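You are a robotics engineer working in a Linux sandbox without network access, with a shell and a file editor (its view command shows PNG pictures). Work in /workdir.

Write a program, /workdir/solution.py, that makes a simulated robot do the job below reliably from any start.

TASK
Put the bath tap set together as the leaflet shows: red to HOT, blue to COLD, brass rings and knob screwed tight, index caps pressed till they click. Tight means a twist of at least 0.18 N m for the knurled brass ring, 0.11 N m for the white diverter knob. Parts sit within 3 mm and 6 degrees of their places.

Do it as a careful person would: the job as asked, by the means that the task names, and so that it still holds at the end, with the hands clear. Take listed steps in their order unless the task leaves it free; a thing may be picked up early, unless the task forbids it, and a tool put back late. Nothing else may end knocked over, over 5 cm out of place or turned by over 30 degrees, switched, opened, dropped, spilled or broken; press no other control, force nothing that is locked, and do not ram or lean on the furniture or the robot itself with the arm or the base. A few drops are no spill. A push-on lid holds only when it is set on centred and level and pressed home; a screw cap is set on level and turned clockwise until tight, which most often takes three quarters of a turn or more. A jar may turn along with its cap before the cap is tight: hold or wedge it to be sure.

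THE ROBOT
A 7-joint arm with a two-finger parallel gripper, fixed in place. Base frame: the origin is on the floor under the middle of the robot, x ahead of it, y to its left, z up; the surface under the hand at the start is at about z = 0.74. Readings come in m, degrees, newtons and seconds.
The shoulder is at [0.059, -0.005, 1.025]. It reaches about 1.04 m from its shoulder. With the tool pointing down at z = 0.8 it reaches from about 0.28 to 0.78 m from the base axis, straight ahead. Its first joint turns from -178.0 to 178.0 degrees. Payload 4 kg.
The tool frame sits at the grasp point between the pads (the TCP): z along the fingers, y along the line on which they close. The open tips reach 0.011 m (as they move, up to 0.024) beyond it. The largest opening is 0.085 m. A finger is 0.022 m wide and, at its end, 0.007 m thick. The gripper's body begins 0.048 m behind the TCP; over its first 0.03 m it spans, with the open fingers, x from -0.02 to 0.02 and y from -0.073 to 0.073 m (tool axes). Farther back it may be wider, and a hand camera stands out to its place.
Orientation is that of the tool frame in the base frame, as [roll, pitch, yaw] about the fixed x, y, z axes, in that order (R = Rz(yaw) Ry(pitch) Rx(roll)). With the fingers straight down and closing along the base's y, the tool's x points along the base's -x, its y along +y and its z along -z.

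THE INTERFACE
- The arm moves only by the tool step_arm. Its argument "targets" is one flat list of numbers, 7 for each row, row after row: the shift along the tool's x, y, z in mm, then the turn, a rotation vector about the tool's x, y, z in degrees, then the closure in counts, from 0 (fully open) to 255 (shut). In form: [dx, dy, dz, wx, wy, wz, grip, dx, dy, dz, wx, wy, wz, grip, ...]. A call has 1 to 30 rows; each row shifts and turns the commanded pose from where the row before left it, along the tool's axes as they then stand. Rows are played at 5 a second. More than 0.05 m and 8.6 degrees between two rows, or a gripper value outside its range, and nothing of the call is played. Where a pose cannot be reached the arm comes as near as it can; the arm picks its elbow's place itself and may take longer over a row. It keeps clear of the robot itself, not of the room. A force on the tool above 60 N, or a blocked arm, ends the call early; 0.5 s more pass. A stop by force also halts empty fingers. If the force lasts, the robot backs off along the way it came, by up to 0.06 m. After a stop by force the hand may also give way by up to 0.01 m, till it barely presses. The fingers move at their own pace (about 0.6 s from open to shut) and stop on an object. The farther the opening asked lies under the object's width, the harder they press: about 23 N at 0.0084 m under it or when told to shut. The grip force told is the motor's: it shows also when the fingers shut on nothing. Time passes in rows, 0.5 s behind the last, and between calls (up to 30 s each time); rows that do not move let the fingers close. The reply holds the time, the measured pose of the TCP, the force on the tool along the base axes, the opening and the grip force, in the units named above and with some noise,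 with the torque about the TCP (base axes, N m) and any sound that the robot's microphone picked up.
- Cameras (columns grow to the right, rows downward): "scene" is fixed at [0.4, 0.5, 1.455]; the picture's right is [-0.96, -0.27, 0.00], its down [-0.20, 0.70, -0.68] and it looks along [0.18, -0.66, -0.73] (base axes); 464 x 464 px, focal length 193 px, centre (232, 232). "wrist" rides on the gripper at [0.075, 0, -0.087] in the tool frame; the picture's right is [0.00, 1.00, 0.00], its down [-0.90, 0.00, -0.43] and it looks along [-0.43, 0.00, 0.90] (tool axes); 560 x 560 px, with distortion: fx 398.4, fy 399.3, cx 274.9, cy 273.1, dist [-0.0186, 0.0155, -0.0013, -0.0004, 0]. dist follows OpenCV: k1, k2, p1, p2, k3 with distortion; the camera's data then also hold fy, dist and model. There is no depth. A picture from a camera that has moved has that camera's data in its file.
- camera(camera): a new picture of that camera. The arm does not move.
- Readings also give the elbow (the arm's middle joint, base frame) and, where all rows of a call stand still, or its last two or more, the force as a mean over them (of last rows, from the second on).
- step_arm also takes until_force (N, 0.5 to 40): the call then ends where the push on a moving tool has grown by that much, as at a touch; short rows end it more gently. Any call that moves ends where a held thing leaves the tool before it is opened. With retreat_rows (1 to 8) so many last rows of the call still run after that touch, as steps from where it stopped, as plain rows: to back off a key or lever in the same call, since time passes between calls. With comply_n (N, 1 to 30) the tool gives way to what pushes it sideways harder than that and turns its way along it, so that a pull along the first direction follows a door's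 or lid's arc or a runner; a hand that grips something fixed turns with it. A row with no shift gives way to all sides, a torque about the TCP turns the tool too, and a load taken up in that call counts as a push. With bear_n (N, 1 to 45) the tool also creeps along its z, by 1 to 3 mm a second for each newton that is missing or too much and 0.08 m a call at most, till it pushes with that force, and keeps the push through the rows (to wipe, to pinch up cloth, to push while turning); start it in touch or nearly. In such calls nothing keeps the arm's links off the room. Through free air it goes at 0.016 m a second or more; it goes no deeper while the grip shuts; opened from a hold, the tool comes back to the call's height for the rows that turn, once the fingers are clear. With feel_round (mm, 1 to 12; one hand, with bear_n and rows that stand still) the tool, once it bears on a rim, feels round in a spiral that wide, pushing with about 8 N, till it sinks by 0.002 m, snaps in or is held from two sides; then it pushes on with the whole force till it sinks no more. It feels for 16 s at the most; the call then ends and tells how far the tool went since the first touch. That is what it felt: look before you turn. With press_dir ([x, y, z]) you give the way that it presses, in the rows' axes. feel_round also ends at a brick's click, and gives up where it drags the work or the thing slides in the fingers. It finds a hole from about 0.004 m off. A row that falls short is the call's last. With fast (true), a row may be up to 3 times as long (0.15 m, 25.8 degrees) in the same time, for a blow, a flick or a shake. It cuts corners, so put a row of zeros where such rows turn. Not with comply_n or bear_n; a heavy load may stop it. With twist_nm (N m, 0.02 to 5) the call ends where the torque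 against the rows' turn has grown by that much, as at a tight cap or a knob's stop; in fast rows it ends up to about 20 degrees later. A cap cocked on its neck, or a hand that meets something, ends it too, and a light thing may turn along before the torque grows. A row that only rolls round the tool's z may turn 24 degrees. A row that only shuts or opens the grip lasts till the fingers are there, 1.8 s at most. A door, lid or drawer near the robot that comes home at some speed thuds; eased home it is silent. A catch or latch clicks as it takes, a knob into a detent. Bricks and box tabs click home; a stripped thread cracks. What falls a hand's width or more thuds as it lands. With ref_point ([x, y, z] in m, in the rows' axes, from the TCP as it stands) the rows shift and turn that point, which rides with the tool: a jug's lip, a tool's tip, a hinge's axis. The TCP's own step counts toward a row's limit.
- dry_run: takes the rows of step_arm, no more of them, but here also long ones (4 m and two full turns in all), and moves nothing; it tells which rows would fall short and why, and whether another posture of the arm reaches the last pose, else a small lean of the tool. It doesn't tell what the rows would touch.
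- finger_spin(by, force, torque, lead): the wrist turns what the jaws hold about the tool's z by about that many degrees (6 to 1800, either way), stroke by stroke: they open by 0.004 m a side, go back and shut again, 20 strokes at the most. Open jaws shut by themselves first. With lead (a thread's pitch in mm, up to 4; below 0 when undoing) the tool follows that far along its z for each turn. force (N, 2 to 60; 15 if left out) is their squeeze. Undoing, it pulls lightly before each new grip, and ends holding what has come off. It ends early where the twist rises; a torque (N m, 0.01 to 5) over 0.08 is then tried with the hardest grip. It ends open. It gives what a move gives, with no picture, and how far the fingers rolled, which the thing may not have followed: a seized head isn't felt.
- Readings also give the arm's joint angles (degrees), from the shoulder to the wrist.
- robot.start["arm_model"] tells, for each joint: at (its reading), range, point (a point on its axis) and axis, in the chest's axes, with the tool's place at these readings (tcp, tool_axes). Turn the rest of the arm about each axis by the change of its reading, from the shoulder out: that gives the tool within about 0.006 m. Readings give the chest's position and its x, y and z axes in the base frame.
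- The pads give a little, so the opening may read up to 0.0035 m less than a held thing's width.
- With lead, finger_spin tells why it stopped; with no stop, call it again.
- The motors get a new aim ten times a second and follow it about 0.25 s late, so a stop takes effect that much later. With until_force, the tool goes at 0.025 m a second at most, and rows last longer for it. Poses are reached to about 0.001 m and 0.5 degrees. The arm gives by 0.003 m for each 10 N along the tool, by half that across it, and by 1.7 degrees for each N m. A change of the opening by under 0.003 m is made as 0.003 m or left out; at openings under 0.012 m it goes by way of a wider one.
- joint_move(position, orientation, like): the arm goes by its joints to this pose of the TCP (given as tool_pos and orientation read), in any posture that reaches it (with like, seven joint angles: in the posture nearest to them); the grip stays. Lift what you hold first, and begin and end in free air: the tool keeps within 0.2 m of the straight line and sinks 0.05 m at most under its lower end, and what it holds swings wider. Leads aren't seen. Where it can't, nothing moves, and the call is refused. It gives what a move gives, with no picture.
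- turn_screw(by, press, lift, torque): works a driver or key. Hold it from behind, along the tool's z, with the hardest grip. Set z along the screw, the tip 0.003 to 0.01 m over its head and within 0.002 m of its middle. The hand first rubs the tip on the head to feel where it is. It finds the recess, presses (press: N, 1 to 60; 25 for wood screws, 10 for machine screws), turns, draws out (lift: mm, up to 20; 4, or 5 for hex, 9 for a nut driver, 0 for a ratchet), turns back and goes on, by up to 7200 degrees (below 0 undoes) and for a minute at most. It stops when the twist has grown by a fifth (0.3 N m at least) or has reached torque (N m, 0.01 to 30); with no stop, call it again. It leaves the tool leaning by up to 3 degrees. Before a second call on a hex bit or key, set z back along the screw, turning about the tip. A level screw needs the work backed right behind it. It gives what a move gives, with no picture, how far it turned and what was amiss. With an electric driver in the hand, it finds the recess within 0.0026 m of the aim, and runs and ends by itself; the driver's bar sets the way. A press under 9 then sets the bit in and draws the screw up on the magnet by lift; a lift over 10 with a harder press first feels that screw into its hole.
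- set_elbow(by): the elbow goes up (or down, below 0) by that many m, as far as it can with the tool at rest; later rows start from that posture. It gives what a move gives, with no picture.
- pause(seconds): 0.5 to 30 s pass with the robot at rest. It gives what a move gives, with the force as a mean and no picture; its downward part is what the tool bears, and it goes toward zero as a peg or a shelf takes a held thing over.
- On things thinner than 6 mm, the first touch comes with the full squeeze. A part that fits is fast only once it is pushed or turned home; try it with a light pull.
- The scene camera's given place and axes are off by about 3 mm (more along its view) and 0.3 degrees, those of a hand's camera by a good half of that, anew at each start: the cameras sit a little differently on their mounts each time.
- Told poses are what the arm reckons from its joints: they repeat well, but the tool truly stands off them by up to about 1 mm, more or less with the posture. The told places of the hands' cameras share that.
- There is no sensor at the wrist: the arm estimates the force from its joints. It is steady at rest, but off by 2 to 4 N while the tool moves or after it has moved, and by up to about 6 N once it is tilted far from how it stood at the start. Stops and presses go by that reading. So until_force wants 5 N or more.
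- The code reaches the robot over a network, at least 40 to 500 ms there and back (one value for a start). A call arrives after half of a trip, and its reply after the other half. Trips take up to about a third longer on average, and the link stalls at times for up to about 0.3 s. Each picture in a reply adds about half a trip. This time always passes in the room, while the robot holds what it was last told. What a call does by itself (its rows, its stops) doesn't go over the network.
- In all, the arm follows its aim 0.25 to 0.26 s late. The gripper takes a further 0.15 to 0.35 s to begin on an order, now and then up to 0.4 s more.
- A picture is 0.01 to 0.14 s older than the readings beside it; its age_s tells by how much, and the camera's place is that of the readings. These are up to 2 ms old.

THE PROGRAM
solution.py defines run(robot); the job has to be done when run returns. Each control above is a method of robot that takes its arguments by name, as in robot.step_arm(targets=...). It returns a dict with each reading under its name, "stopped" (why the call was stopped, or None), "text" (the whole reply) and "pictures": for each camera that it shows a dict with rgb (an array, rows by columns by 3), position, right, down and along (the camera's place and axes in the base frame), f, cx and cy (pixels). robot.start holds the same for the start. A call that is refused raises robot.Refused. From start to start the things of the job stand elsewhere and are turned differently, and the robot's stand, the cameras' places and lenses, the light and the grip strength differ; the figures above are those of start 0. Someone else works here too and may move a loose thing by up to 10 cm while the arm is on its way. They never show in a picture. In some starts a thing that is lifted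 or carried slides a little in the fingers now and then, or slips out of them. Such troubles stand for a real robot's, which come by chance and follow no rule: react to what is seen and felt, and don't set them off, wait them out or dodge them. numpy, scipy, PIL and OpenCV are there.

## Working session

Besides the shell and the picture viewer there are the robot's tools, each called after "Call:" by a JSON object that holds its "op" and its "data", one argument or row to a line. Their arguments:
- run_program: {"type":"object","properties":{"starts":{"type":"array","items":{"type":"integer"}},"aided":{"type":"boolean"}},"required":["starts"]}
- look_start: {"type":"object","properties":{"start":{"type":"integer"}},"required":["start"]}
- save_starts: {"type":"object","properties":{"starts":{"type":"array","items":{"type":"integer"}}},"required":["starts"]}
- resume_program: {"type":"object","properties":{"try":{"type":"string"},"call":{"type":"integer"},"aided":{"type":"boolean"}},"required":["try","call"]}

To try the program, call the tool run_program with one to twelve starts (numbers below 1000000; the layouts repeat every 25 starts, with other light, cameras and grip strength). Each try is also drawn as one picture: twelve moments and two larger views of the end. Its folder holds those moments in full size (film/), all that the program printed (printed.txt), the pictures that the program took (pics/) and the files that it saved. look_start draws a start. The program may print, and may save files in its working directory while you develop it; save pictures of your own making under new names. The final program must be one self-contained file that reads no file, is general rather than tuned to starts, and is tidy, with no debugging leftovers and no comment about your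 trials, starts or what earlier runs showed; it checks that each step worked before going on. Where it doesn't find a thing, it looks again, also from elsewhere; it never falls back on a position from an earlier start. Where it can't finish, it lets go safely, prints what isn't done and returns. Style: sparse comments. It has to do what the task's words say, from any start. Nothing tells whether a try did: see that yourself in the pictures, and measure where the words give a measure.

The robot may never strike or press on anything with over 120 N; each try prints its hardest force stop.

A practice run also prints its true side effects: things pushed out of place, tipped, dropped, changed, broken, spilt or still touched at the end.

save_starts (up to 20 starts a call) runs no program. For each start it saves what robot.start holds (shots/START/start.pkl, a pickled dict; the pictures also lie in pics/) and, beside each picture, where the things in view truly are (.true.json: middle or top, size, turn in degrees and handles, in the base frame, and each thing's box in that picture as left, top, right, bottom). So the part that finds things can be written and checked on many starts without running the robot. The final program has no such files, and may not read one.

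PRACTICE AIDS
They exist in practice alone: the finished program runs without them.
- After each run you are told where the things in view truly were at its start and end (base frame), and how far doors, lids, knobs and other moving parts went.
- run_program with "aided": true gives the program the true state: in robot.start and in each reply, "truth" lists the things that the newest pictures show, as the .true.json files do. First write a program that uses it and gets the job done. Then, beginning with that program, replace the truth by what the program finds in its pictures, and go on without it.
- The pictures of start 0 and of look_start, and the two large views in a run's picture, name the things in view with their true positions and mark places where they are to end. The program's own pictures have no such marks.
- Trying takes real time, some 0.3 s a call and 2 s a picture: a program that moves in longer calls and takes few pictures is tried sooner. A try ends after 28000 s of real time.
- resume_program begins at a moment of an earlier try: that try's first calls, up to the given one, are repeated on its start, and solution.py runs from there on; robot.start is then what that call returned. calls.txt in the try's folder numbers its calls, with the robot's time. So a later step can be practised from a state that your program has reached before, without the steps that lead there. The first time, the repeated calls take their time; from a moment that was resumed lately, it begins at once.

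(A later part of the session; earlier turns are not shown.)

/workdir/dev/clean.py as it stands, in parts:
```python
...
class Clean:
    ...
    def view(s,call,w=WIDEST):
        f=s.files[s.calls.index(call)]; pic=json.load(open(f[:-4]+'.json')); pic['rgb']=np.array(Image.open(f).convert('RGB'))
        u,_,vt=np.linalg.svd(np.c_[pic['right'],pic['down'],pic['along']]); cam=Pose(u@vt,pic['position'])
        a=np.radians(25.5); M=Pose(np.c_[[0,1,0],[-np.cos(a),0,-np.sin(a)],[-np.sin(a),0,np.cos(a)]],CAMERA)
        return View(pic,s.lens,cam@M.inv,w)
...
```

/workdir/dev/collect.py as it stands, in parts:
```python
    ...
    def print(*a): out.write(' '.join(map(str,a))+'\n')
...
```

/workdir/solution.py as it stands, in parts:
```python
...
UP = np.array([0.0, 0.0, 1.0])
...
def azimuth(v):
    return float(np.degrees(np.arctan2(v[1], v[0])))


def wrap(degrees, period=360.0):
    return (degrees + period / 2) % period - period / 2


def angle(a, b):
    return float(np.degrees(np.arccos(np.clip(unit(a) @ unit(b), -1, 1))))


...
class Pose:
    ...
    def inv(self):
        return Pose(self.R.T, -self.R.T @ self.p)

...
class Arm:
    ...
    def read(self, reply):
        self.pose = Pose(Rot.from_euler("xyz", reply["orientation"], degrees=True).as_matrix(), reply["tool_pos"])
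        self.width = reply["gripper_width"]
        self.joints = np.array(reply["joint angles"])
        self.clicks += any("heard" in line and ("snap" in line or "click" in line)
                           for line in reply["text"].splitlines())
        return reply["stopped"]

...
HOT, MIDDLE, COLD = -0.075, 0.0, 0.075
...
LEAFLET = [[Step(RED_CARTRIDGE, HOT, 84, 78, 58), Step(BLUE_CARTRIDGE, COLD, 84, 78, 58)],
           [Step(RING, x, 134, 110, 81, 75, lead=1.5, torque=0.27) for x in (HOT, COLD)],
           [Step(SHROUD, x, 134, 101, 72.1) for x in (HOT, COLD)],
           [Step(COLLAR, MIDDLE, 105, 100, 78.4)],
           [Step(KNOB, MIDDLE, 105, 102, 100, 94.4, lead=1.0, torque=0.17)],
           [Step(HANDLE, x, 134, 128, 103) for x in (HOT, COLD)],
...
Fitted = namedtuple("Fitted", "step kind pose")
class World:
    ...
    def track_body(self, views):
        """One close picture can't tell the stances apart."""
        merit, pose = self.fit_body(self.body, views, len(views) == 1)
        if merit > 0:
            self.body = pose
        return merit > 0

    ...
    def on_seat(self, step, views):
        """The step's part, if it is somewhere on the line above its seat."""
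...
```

Call:
{"op": "run_program", "data": {
  "starts": [3000,3002,3004,3006,3007,3008,3009,3011,3018,3020,3021,3023]
}}

```text
start 3000: the program ran to its end; ended at 1127 s after 423 calls; force stops 0; side effects: none; picture: runs/027_start3000/film.png
truly, at the start (base frame, m): bath tap body middle [0.611, 0.013, 0.802], turned -103.0 degrees; red tap cartridge middle [0.748, 0.165, 0.788], turned -36.0 degrees; chrome shroud middle [0.542, 0.239, 0.763], turned -54.0 degrees; cross handle middle [0.651, 0.189, 0.762], turned -58.0 degrees; blue tap cartridge middle [0.691, -0.163, 0.788], turned 108.0 degrees; chrome shroud middle [0.546, -0.276, 0.765], turned -41.0 degrees; cross handle middle [0.57, -0.201, 0.762], turned -109.0 degrees; knurled brass ring middle [0.786, 0.247, 0.761], turned 60.0 degrees; knurled brass ring middle [0.645, -0.26, 0.761], turned -131.0 degrees; blue index cap middle [0.468, -0.171, 0.756], turned 146.0 degrees; white diverter knob middle [0.501, -0.136, 0.762], turned -103.0 degrees; folded pyjama top middle [0.513, -0.441, 0.771], turned -102.0 degrees; folded pyjama top middle [0.524, -0.439, 0.75], turned -104.0 degrees; green work board middle [0.621, 0.011, 0.745], turned -103.0 degrees
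truly, at the end (base frame, m): bath tap body middle [0.612, 0.013, 0.802], turned -103.0 degrees; chrome shroud middle [0.668, 0.077, 0.837], turned -107.0 degrees; cross handle middle [0.668, 0.077, 0.865], turned -103.0 degrees; chrome shroud middle [0.635, -0.07, 0.837], turned -23.0 degrees; cross handle middle [0.635, -0.069, 0.865], turned -103.0 degrees; black diverter collar middle [0.651, 0.005, 0.836], turned 70.0 degrees; red index cap middle [0.668, 0.077, 0.884], turned -20.0 degrees; blue index cap middle [0.635, -0.069, 0.884], turned 161.0 degrees; white diverter knob middle [0.651, 0.004, 0.856], turned -93.0 degrees; green work board middle [0.621, 0.011, 0.745], turned -103.0 degrees; tap leaflet middle [0.907, -0.008, 0.873], turned -102.0 degrees

start 3002: the program ran to its end; ended at 1170 s after 416 calls; force stops 0; side effects: none; picture: runs/027_start3002/film.png
truly, at the start (base frame, m): bath tap body middle [0.187, -0.44, 0.802], turned 82.0 degrees; red tap cartridge middle [0.369, -0.619, 0.788], turned 179.0 degrees; chrome shroud middle [0.503, -0.478, 0.765], turned 61.0 degrees; cross handle middle [0.371, -0.539, 0.762], turned -136.0 degrees; blue tap cartridge middle [0.265, -0.658, 0.788], turned 136.0 degrees; chrome shroud middle [-0.087, -0.679, 0.761], turned 3.0 degrees; cross handle middle [0.009, -0.589, 0.762], turned 47.0 degrees; black diverter collar middle [0.343, -0.432, 0.758], turned -48.0 degrees; knurled brass ring middle [0.493, -0.661, 0.761], turned -54.0 degrees; knurled brass ring middle [-0.105, -0.528, 0.761], turned 54.0 degrees; blue index cap middle [-0.1, -0.438, 0.756], turned 60.0 degrees; white diverter knob middle [0.023, -0.456, 0.762], turned 179.0 degrees; yellow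 pyjama top middle [0.656, -0.551, 0.772], its own corners (two of the hem, then the upper outer ends) [[0.576, -0.553, 0.741], [0.649, -0.547, 0.741], [0.702, -0.651, 0.741], [0.603, -0.472, 0.741]], the middle of its top edge [0.739, -0.576, 0.745], 20% lying open
truly, at the end (base frame, m): bath tap body middle [0.187, -0.439, 0.802], turned 83.0 degrees; chrome shroud middle [0.157, -0.36, 0.837], turned 32.0 degrees; cross handle middle [0.157, -0.36, 0.865], turned 173.0 degrees; chrome shroud middle [0.138, -0.509, 0.837], turned -17.0 degrees; cross handle middle [0.138, -0.509, 0.865], turned 83.0 degrees; black diverter collar middle [0.148, -0.434, 0.836], turned -69.0 degrees; red index cap middle [0.138, -0.508, 0.884], turned -2.0 degrees; blue index cap middle [0.157, -0.36, 0.884], turned 95.0 degrees; white diverter knob middle [0.148, -0.434, 0.856], turned 158.0 degrees; green work board middle [0.191, -0.545, 0.745], turned 179.0 degrees

start 3004: the program ran to its end; ended at 1443 s after 547 calls; force stops 0; side effects: none; picture: runs/027_start3004/film.png
truly, at the start (base frame, m): bath tap body middle [0.607, 0.242, 0.802], turned -16.0 degrees; red tap cartridge middle [0.716, 0.458, 0.788], turned -61.0 degrees; chrome shroud middle [0.61, 0.529, 0.765], turned 83.0 degrees; cross handle middle [0.63, 0.418, 0.762], turned -46.0 degrees; blue tap cartridge middle [0.741, 0.022, 0.788], turned -145.0 degrees; chrome shroud middle [0.655, -0.029, 0.765], turned -172.0 degrees; cross handle middle [0.621, 0.058, 0.762], turned -46.0 degrees; black diverter collar middle [0.555, 0.41, 0.758], turned -91.0 degrees; knurled brass ring middle [0.754, 0.517, 0.761], turned 72.0 degrees; red index cap middle [0.511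, 0.473, 0.751], turned -14.0 degrees; knurled brass ring middle [0.757, -0.072, 0.758], turned -164.0 degrees; blue index cap middle [0.598, -0.08, 0.756], turned -169.0 degrees; white diverter knob middle [0.547, 0.07, 0.762], turned -91.0 degrees; folded pyjama top middle [0.619, -0.227, 0.771], turned -90.0 degrees; folded pyjama top middle [0.629, -0.223, 0.75], turned -93.0 degrees
truly, at the end (base frame, m): bath tap body middle [0.607, 0.243, 0.802], turned -16.0 degrees; chrome shroud middle [0.547, 0.302, 0.837], turned 71.0 degrees; cross handle middle [0.546, 0.302, 0.865], turned -15.0 degrees; chrome shroud middle [0.691, 0.261, 0.837], turned -146.0 degrees; cross handle middle [0.691, 0.261, 0.865], turned -105.0 degrees; black diverter collar middle [0.618, 0.282, 0.836], turned -106.0 degrees; red index cap middle [0.546, 0.301, 0.884], turned -162.0 degrees; blue index cap middle [0.69, 0.261, 0.884], turned -139.0 degrees; white diverter knob middle [0.618, 0.281, 0.856], turned -83.0 degrees; green work board middle [0.636, 0.238, 0.745], turned -91.0 degrees; tap leaflet middle [0.912, 0.29, 0.873], turned -94.0 degrees
The brass ring slipped out of the fingers.
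The brass ring slipped out of the fingers.

start 3006: the program ran to its end; ended at 1038 s after 399 calls; force stops 0; side effects: none; picture: runs/027_start3006/film.png
truly, at the start (base frame, m): bath tap body middle [0.199, -0.533, 0.802], turned -99.0 degrees; red tap cartridge middle [0.223, -0.705, 0.788], turned -103.0 degrees; chrome shroud middle [0.477, -0.7, 0.765], turned -30.0 degrees; cross handle middle [0.354, -0.604, 0.762], turned -143.0 degrees; blue tap cartridge middle [0.015, -0.669, 0.788], turned -8.0 degrees; chrome shroud middle [-0.092, -0.543, 0.765], turned 172.0 degrees; cross handle middle [-0.003, -0.555, 0.762], turned -143.0 degrees; black diverter collar middle [0.34, -0.474, 0.748], turned 64.0 degrees; knurled brass ring middle [0.438, -0.49, 0.757], turned 2.0 degrees; red index cap middle [0.46, -0.59, 0.756], turned -32.0 degrees; knurled brass ring middle [-0.116, -0.659, 0.761], turned 55.0 degrees; blue index cap middle [-0.084, -0.463, 0.756], turned 159.0 degrees; white diverter knob middle [-0.009, -0.485, 0.762], turned 81.0 degrees; green work board middle [0.174, -0.59, 0.745], turned 172.0 degrees
truly, at the end (base frame, m): bath tap body middle [0.199, -0.533, 0.802], turned -99.0 degrees; chrome shroud middle [0.226, -0.613, 0.837], turned -46.0 degrees; cross handle middle [0.226, -0.613, 0.865], turned 172.0 degrees; chrome shroud middle [0.251, -0.466, 0.837], turned -149.0 degrees; cross handle middle [0.251, -0.465, 0.865], turned 170.0 degrees; black diverter collar middle [0.239, -0.54, 0.836], turned 111.0 degrees; red index cap middle [0.251, -0.466, 0.884], turned -33.0 degrees; blue index cap middle [0.226, -0.614, 0.884], turned -172.0 degrees; white diverter knob middle [0.239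, -0.54, 0.856], turned 106.0 degrees; green work board middle [0.174, -0.59, 0.745], turned 172.0 degrees; yellow pyjama top middle [0.634, -0.643, 0.772], its own corners (two of the hem, then the upper outer ends) [[0.555, -0.637, 0.741], [0.628, -0.639, 0.741], [0.669, -0.748, 0.741], [0.59, -0.56, 0.741]], the middle of its top edge [0.714, -0.677, 0.745], 20% lying open

start 3007: the program ran to its end; ended at 1316 s after 527 calls; force stops 0; side effects: none; picture: runs/027_start3007/film.png
truly, at the start (base frame, m): bath tap body middle [0.624, 0.208, 0.802], turned -96.0 degrees; red tap cartridge middle [0.732, 0.401, 0.788], turned 49.0 degrees; chrome shroud middle [0.631, 0.524, 0.765], turned 60.0 degrees; cross handle middle [0.642, 0.387, 0.762], turned -51.0 degrees; blue tap cartridge middle [0.716, 0.04, 0.788], turned 24.0 degrees; chrome shroud middle [0.596, -0.061, 0.765], turned -96.0 degrees; cross handle middle [0.612, 0.014, 0.762], turned -89.0 degrees; black diverter collar middle [0.498, 0.159, 0.753], turned 76.0 degrees; knurled brass ring middle [0.795, 0.502, 0.757], turned -98.0 degrees; red index cap middle [0.528, 0.448, 0.751], turned -82.0 degrees; knurled brass ring middle [0.479, -0.06, 0.759], turned -85.0 degrees; blue index cap middle [0.742, -0.044, 0.75], turned 111.0 degrees; white diverter knob middle [0.44, 0.029, 0.752], turned -81.0 degrees; folded pyjama top middle [0.582, -0.255, 0.771], turned -95.0 degrees; folded pyjama top middle [0.592, -0.252, 0.75], turned -97.0 degrees
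truly, at the end (base frame, m): bath tap body middle [0.625, 0.208, 0.802], turned -96.0 degrees; chrome shroud middle [0.672, 0.279, 0.837], turned 41.0 degrees; cross handle middle [0.673, 0.279, 0.865], turned -97.0 degrees; chrome shroud middle [0.656, 0.13, 0.837], turned -77.0 degrees; cross handle middle [0.657, 0.129, 0.865], turned -96.0 degrees; red index cap middle [0.672, 0.279, 0.884], turned 130.0 degrees; blue index cap middle [0.657, 0.13, 0.884], turned -153.0 degrees; white diverter knob middle [0.664, 0.204, 0.856], turned 73.0 degrees; green work board middle [0.634, 0.207, 0.745], turned -96.0 degrees; tap leaflet middle [0.911, 0.245, 0.873], turned -99.0 degrees
The red cartridge slipped out of the fingers.

start 3008: the program ran to its end; ended at 1226 s after 424 calls; force stops 0; side effects: none; picture: runs/027_start3008/film.png
truly, at the start (base frame, m): bath tap body middle [0.575, 0.292, 0.802], turned -78.0 degrees; red tap cartridge middle [0.652, 0.513, 0.788], turned 31.0 degrees; chrome shroud middle [0.65, 0.632, 0.761], turned 100.0 degrees; cross handle middle [0.538, 0.468, 0.762], turned -33.0 degrees; blue tap cartridge middle [0.735, 0.109, 0.788], turned -146.0 degrees; chrome shroud middle [0.63, 0.027, 0.765], turned -78.0 degrees; cross handle middle [0.612, 0.116, 0.762], turned -33.0 degrees; black diverter collar middle [0.42, 0.416, 0.748], turned 17.0 degrees; knurled brass ring middle [0.578, 0.586, 0.761], turned 72.0 degrees; red index cap middle [0.508, 0.561, 0.756], turned -26.0 degrees; knurled brass ring middle [0.508, 0.092, 0.761], turned -165.0 degrees
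truly, at the end (base frame, m): bath tap body middle [0.575, 0.292, 0.802], turned -78.0 degrees; chrome shroud middle [0.599, 0.373, 0.837], turned 13.0 degrees; cross handle middle [0.599, 0.373, 0.865], turned -78.0 degrees; chrome shroud middle [0.63, 0.227, 0.837], turned -60.0 degrees; cross handle middle [0.629, 0.227, 0.865], turned 12.0 degrees; black diverter collar middle [0.615, 0.299, 0.836], turned 26.0 degrees; red index cap middle [0.599, 0.373, 0.884], turned -42.0 degrees; blue index cap middle [0.63, 0.227, 0.884], turned -99.0 degrees; white diverter knob middle [0.614, 0.3, 0.856], turned 15.0 degrees; green work board middle [0.585, 0.294, 0.745], turned -78.0 degrees; tap leaflet middle [0.85, 0.369, 0.873], turned -82.0 degrees

start 3009: the program ran to its end; ended at 1083 s after 419 calls; force stops 0; side effects: none; picture: runs/027_start3009/film.png
truly, at the start (base frame, m): bath tap body middle [0.557, 0.08, 0.802], turned -179.0 degrees; red tap cartridge middle [0.724, -0.042, 0.788], turned -138.0 degrees; chrome shroud middle [0.757, 0.349, 0.765], turned 153.0 degrees; cross handle middle [0.7, 0.269, 0.762], turned 135.0 degrees; blue tap cartridge middle [0.757, 0.055, 0.788], turned -67.0 degrees; chrome shroud middle [0.607, -0.218, 0.765], turned 129.0 degrees; cross handle middle [0.619, -0.121, 0.762], turned -58.0 degrees; black diverter collar middle [0.625, 0.237, 0.758], turned -103.0 degrees; knurled brass ring middle [0.834, 0.312, 0.761], turned 135.0 degrees; red index cap middle [0.631, 0.376, 0.756], turned -145.0 degrees; knurled brass ring middle [0.691, -0.193, 0.761], turned 73.0 degrees; blue index cap middle [0.535, -0.143, 0.756], turned -99.0 degrees; white diverter knob middle [0.522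, -0.097, 0.762], turned -114.0 degrees; green work board middle [0.67, 0.052, 0.745], turned -103.0 degrees
truly, at the end (base frame, m): bath tap body middle [0.558, 0.08, 0.802], turned -179.0 degrees; chrome shroud middle [0.634, 0.041, 0.837], turned 146.0 degrees; cross handle middle [0.483, 0.039, 0.865], turned 91.0 degrees; chrome shroud middle [0.483, 0.039, 0.837], turned 157.0 degrees; cross handle middle [0.634, 0.041, 0.865], turned -89.0 degrees; black diverter collar middle [0.559, 0.039, 0.836], turned -132.0 degrees; red index cap middle [0.634, 0.041, 0.884], turned -173.0 degrees; blue index cap middle [0.483, 0.039, 0.884], turned -76.0 degrees; white diverter knob middle [0.559, 0.04, 0.856], turned -101.0 degrees; green work board middle [0.67, 0.052, 0.745], turned -103.0 degrees

start 3011: the program ran to its end; ended at 1243 s after 433 calls; force stops 0; side effects: none; picture: runs/027_start3011/film.png
truly, at the start (base frame, m): bath tap body middle [0.285, -0.524, 0.802], turned -150.0 degrees; red tap cartridge middle [0.5, -0.544, 0.788], turned 106.0 degrees; chrome shroud middle [0.611, -0.498, 0.762], turned -122.0 degrees; cross handle middle [0.475, -0.431, 0.762], turned -126.0 degrees; blue tap cartridge middle [0.183, -0.726, 0.788], turned -147.0 degrees; chrome shroud middle [0.039, -0.684, 0.765], turned -114.0 degrees; cross handle middle [0.137, -0.64, 0.762], turned -62.0 degrees; black diverter collar middle [0.323, -0.344, 0.748], turned -158.0 degrees; knurled brass ring middle [0.523, -0.293, 0.761], turned -28.0 degrees; red index cap middle [0.604, -0.396, 0.75], turned 121.0 degrees; knurled brass ring middle [0.097, -0.736, 0.761], turned 10.0 degrees; blue index cap middle [0.061, -0.597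, 0.756], turned -56.0 degrees; white diverter knob middle [0.1, -0.545, 0.762], turned -150.0 degrees; green work board middle [0.29, -0.533, 0.745], turned -150.0 degrees; folded pyjama top middle [-0.114, -0.763, 0.771], turned -148.0 degrees
truly, at the end (base frame, m): bath tap body middle [0.285, -0.525, 0.802], turned -150.0 degrees; chrome shroud middle [0.241, -0.598, 0.837], turned -132.0 degrees; cross handle middle [0.37, -0.522, 0.865], turned -150.0 degrees; chrome shroud middle [0.369, -0.521, 0.837], turned -81.0 degrees; cross handle middle [0.241, -0.597, 0.865], turned -60.0 degrees; black diverter collar middle [0.305, -0.56, 0.836], turned -172.0 degrees; red index cap middle [0.37, -0.521, 0.884], turned -30.0 degrees; blue index cap middle [0.24, -0.597, 0.884], turned -37.0 degrees; white diverter knob middle [0.305, -0.559, 0.856], turned -139.0 degrees; green work board middle [0.29, -0.533, 0.745], turned -150.0 degrees; tap leaflet middle [0.344, -0.814, 0.873], turned -156.0 degrees

start 3018: the program ran to its end; ended at 1396 s after 479 calls; force stops 0; side effects: none; picture: runs/027_start3018/film.png
truly, at the start (base frame, m): bath tap body middle [0.627, 0.099, 0.802], turned -98.0 degrees; red tap cartridge middle [0.728, 0.251, 0.788], turned 67.0 degrees; chrome shroud middle [0.582, 0.4, 0.765], turned -86.0 degrees; cross handle middle [0.653, 0.277, 0.762], turned -53.0 degrees; blue tap cartridge middle [0.7, -0.077, 0.788], turned 10.0 degrees; chrome shroud middle [0.663, -0.189, 0.765], turned 75.0 degrees; cross handle middle [0.6, -0.079, 0.762], turned -53.0 degrees; black diverter collar middle [0.513, 0.154, 0.753], turned 59.0 degrees; knurled brass ring middle [0.787, 0.351, 0.761],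 turned -46.0 degrees; red index cap middle [0.718, 0.445, 0.746], turned 40.0 degrees; knurled brass ring middle [0.482, -0.061, 0.758], turned 26.0 degrees; blue index cap middle [0.722, -0.198, 0.752], turned 148.0 degrees; white diverter knob middle [0.457, -0.161, 0.754], turned -99.0 degrees; green work board middle [0.637, 0.098, 0.745], turned -98.0 degrees
truly, at the end (base frame, m): bath tap body middle [0.628, 0.099, 0.802], turned -98.0 degrees; chrome shroud middle [0.678, 0.168, 0.837], turned -109.0 degrees; cross handle middle [0.679, 0.168, 0.865], turned -98.0 degrees; chrome shroud middle [0.657, 0.019, 0.837], turned 95.0 degrees; cross handle middle [0.656, 0.019, 0.865], turned -98.0 degrees; black diverter collar middle [0.668, 0.093, 0.836], turned 116.0 degrees; red index cap middle [0.678, 0.168, 0.884], turned 1.0 degrees; blue index cap middle [0.656, 0.019, 0.884], turned 91.0 degrees; white diverter knob middle [0.667, 0.093, 0.856], turned 90.0 degrees; green work board middle [0.637, 0.098, 0.745], turned -98.0 degrees; tap leaflet middle [0.875, 0.068, 0.873], turned -101.0 degrees

start 3020: the program ran to its end; ended at 1125 s after 466 calls; force stops 0; side effects: none; picture: runs/027_start3020/film.png
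truly, at the start (base frame, m): bath tap body middle [0.484, 0.08, 0.8], turned 11.0 degrees; red tap cartridge middle [0.712, 0.228, 0.788], turned 163.0 degrees; chrome shroud middle [0.593, 0.41, 0.765], turned -95.0 degrees; cross handle middle [0.607, 0.313, 0.762], turned -177.0 degrees; blue tap cartridge middle [0.76, 0.075, 0.788], turned -26.0 degrees; chrome shroud middle [0.679, -0.174, 0.765], turned -80.0 degrees; cross handle middle [0.664, -0.085, 0.762], turned -35.0 degrees; black diverter collar middle [0.613, -0.023, 0.758], turned -89.0 degrees; knurled brass ring middle [0.716, 0.435, 0.756], turned 127.0 degrees; red index cap middle [0.648, 0.434, 0.751], turned -13.0 degrees; knurled brass ring middle [0.776, -0.12, 0.761], turned -143.0 degrees; blue index cap middle [0.609, -0.197, 0.756], turned 151.0 degrees; white diverter knob middle [0.6, -0.15, 0.762], turned 99.0 degrees
truly, at the end (base frame, m): bath tap body middle [0.483, 0.08, 0.8], turned 11.0 degrees; chrome shroud middle [0.547, 0.132, 0.839], turned -125.0 degrees; cross handle middle [0.545, 0.132, 0.867], turned -170.0 degrees; chrome shroud middle [0.4, 0.104, 0.83], turned -41.0 degrees; cross handle middle [0.398, 0.104, 0.858], turned 11.0 degrees; black diverter collar middle [0.472, 0.119, 0.833], turned -60.0 degrees; red index cap middle [0.397, 0.104, 0.877], turned -8.0 degrees; blue index cap middle [0.544, 0.132, 0.886], turned 177.0 degrees; white diverter knob middle [0.472, 0.118, 0.854], turned 118.0 degrees; green work board middle [0.644, 0.094, 0.745], turned -80.0 degrees
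The brass ring slipped out of the fingers.

start 3021: the program ran to its end; ended at 1088 s after 430 calls; force stops 0; side effects: none; picture: runs/027_start3021/film.png
truly, at the start (base frame, m): bath tap body middle [0.612, 0.056, 0.802], turned -11.0 degrees; red tap cartridge middle [0.748, 0.24, 0.788], turned -94.0 degrees; chrome shroud middle [0.656, 0.331, 0.765], turned -92.0 degrees; cross handle middle [0.668, 0.246, 0.762], turned -49.0 degrees; blue tap cartridge middle [0.748, -0.164, 0.788], turned 114.0 degrees; chrome shroud middle [0.742, -0.238, 0.765], turned 101.0 degrees; cross handle middle [0.643, -0.15, 0.762], turned 126.0 degrees; black diverter collar middle [0.59, 0.222, 0.758], turned -100.0 degrees; knurled brass ring middle [0.814, 0.347, 0.759], turned -81.0 degrees; red index cap middle [0.557, 0.346, 0.752], turned 91.0 degrees; knurled brass ring middle [0.554, -0.239, 0.761], turned -9.0 degrees; blue index cap middle [0.613, -0.226, 0.756], turned 92.0 degrees; white diverter knob middle [0.567, -0.097, 0.762], turned -94.0 degrees; folded pyjama top middle [0.624, -0.397, 0.771], turned -93.0 degrees; folded pyjama top middle [0.634, -0.394, 0.75], turned -96.0 degrees; green work board middle [0.665, 0.066, 0.745], turned -94.0 degrees
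truly, at the end (base frame, m): bath tap body middle [0.613, 0.056, 0.802], turned -11.0 degrees; chrome shroud middle [0.693, 0.081, 0.837], turned -113.0 degrees; chrome shroud middle [0.546, 0.111, 0.837], turned 133.0 degrees; cross handle middle [0.547, 0.11, 0.865], turned 169.0 degrees; black diverter collar middle [0.62, 0.095, 0.836], turned -113.0 degrees; red index cap middle [0.547, 0.11, 0.884], turned -64.0 degrees; white diverter knob middle [0.62, 0.096, 0.856], turned -77.0 degrees; green work board middle [0.665, 0.066, 0.745], turned -94.0 degrees

start 3023: the program ran to its end; ended at 1149 s after 445 calls; force stops 0; side effects: none; picture: runs/027_start3023/film.png
truly, at the start (base frame, m): bath tap body middle [0.558, -0.357, 0.802], turned -105.0 degrees; red tap cartridge middle [0.705, -0.197, 0.788], turned -52.0 degrees; chrome shroud middle [0.779, -0.094, 0.761], turned -100.0 degrees; cross handle middle [0.61, -0.174, 0.762], turned 111.0 degrees; blue tap cartridge middle [0.639, -0.529, 0.788], turned 143.0 degrees; chrome shroud middle [0.489, -0.618, 0.765], turned -105.0 degrees; cross handle middle [0.512, -0.531, 0.762], turned -60.0 degrees; black diverter collar middle [0.475, -0.166, 0.748], turned 39.0 degrees; knurled brass ring middle [0.606, -0.057, 0.761], turned 65.0 degrees; red index cap middle [0.558, -0.023, 0.756], turned 171.0 degrees; knurled brass ring middle [0.593, -0.633, 0.761], turned -124.0 degrees; blue index cap middle [0.435, -0.623, 0.756], turned 62.0 degrees; white diverter knob middle [0.35, -0.582, 0.754], turned 90.0 degrees
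truly, at the end (base frame, m): bath tap body middle [0.558, -0.358, 0.802], turned -105.0 degrees; chrome shroud middle [0.617, -0.295, 0.837], turned -108.0 degrees; chrome shroud middle [0.577, -0.44, 0.837], turned -87.0 degrees; cross handle middle [0.577, -0.44, 0.865], turned -16.0 degrees; black diverter collar middle [0.597, -0.368, 0.836], turned 26.0 degrees; blue index cap middle [0.578, -0.44, 0.884], turned 96.0 degrees; white diverter knob middle [0.597, -0.368, 0.856], turned -1.0 degrees; green work board middle [0.567, -0.36, 0.745], turned -105.0 degrees; tap leaflet middle [0.812, -0.502, 0.873], turned -111.0 degrees; folded pyjama top middle [0.444, -0.808, 0.771], turned -103.0 degrees; folded pyjama top middle [0.455, -0.807, 0.75], turned -106.0 degrees
```

```bash
cd /workdir && md5sum solution.py runs/027_start3023/solution.py && python3 - <<'EOF'
import cv2,glob,numpy as np
for d in sorted(glob.glob('runs/027_start*')):
    L=[l.split() for l in open(d+'/calls.txt')]
    out=[];prev=None
    for a,b in zip(L,L[1:]):
        if b[3]=='finger_spin':
            out.append(('| ' if prev and int(b[0])-prev>6 else '')+'%.0f'%(float(b[1])-float(a[1]))); prev=int(b[0])
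    P=open(d+'/printed.txt').read()
    print(d[-4:],' '.join(out),' slips',P.count('slipped'),'stopped',P.count('Stopped'))
tiles=[]
for s in (3007,3021,3023):
    fs=sorted(glob.glob(f'runs/027_start{s}/pics/*_wrist.png'),key=lambda f:int(f.split('/')[-1].split('_')[0]))
    row=[]
    for f in fs[-4:]:
        im=cv2.resize(cv2.imread(f),(320,320)); cv2.putText(im,str(s),(5,20),0,0.7,(0,255,255),2); row.append(im)
    tiles.append(np.hstack(row))
cv2.imwrite('v/end027.png',np.vstack(tiles))
EOF
sed -i 's/s.calls\[5:10\]/s.calls[5:12]/' dev/clean.py; cat > /tmp/m.py <<'EOF'
exec(open('/workdir/dev/clean.py').read())
for n in ('3021','3023'):
    c=Clean('027_start'+n); W=c.W
    W.fitted=[Fitted(x,x.kind,Pose(p=(x.x,0,x.home))) for ss in LEAFLET for x in ss]
    for pair in (c.calls[-4:-2],c.calls[-2:]):
        vs=[c.view(i) for i in pair]; W.track_body(vs)
        x=min((HOT,COLD),key=lambda x:sum(abs(np.linalg.norm(W.body([x,0,0.127])-v.pose.p)-0.21) for v in vs))
        for st in [s for ss in LEAFLET[-2:] for s in ss if s.x==x]:
            s=W.on_seat(st,vs); p=s and W.body.inv@s.pose
            print(n,st.name,s and ((p.p-[x,0,st.home])*1000,'tilt %.1f'%angle(p.axis,UP),'turn %.1f'%wrap(azimuth(p.R[:,0]),90)))
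EOF
OMP_NUM_THREADS=1 python3 /tmp/m.py
```

```text
e2f37e28d61c67a49460f3f2f6d50bb5  solution.py
e2f37e28d61c67a49460f3f2f6d50bb5  runs/027_start3023/solution.py
3000 50 50 12 | 51 51 12 | 50 50 50 12  slips 0 stopped 0
3002 51 51 12 | 52 51 12 | 50 50 50 14  slips 0 stopped 0
3004 51 50 12 | 61 63 12 | 50 50 58  slips 2 stopped 0
3006 51 50 13 | 51 51 12 | 50 50 50 12  slips 0 stopped 0
3007 60 61 12 | 51 50 12 | 50 60 59 13  slips 1 stopped 0
3008 60 61 13 | 51 51 12 | 50 50 67  slips 0 stopped 0
3009 51 59 | 52 51 12 | 50 50 58  slips 0 stopped 0
3011 52 52 13 | 51 51 13 | 50 50 58  slips 0 stopped 0
3018 51 52 12 | 52 52 13 | 60 50 57  slips 0 stopped 0
3020 51 51 12 | 51 52 12 | 50 50 57  slips 1 stopped 0
3021 61 62 12 | 52 51 12 | 50 50 49 12  slips 0 stopped 0
3023 50 51 12 | 61 61 14 | 60 60 59 12  slips 0 stopped 0
3021 cross handle (COLD) (array([-0.3,  0.1,  0.3]), 'tilt 2.0', 'turn 0.6')
3021 blue index cap (COLD) (array([ 0.3, -0.0,  0.2]), 'tilt 1.5', 'turn -0.0')
3021 cross handle (HOT) (array([1.0, 0.7, 0.3]), 'tilt 1.4', 'turn -0.3')
3021 red index cap (HOT) (array([-0.1, -0.2, -0.9]), 'tilt 0.4', 'turn -0.6')
3023 cross handle (HOT) (array([-0.2, -0.1,  0.9]), 'tilt 2.2', 'turn 1.2')
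3023 red index cap (HOT) (array([ 0.4, -0.5,  0.4]), 'tilt 1.7', 'turn 0.6')
3023 cross handle (COLD) (array([ 0.3, -0.8,  1.0]), 'tilt 2.3', 'turn -0.3')
3023 blue index cap (COLD) (array([-0.2, -0.1,  0.2]), 'tilt 1.4', 'turn 0.0')
```

View /workdir/v/end027.png

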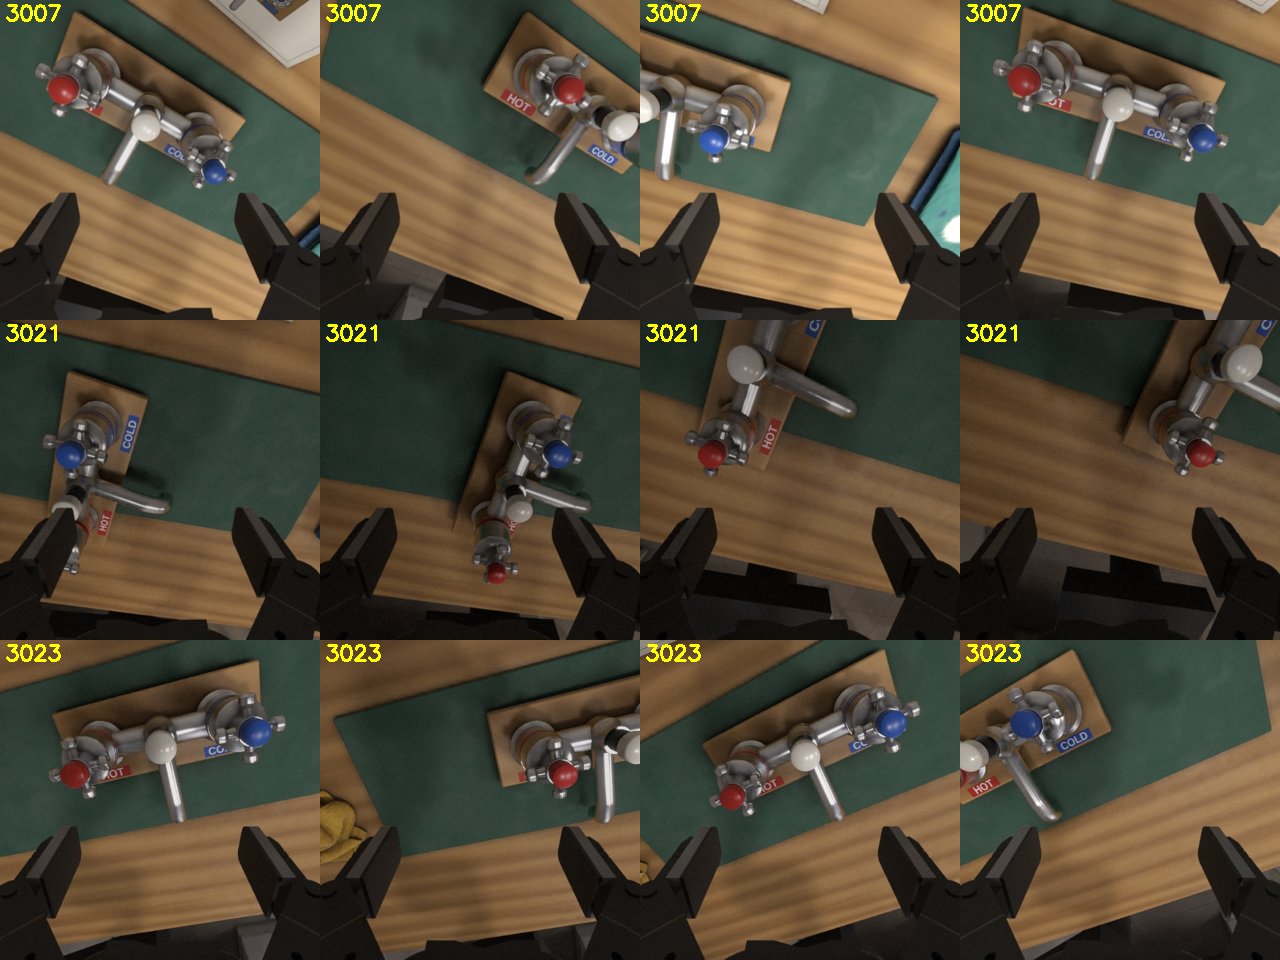

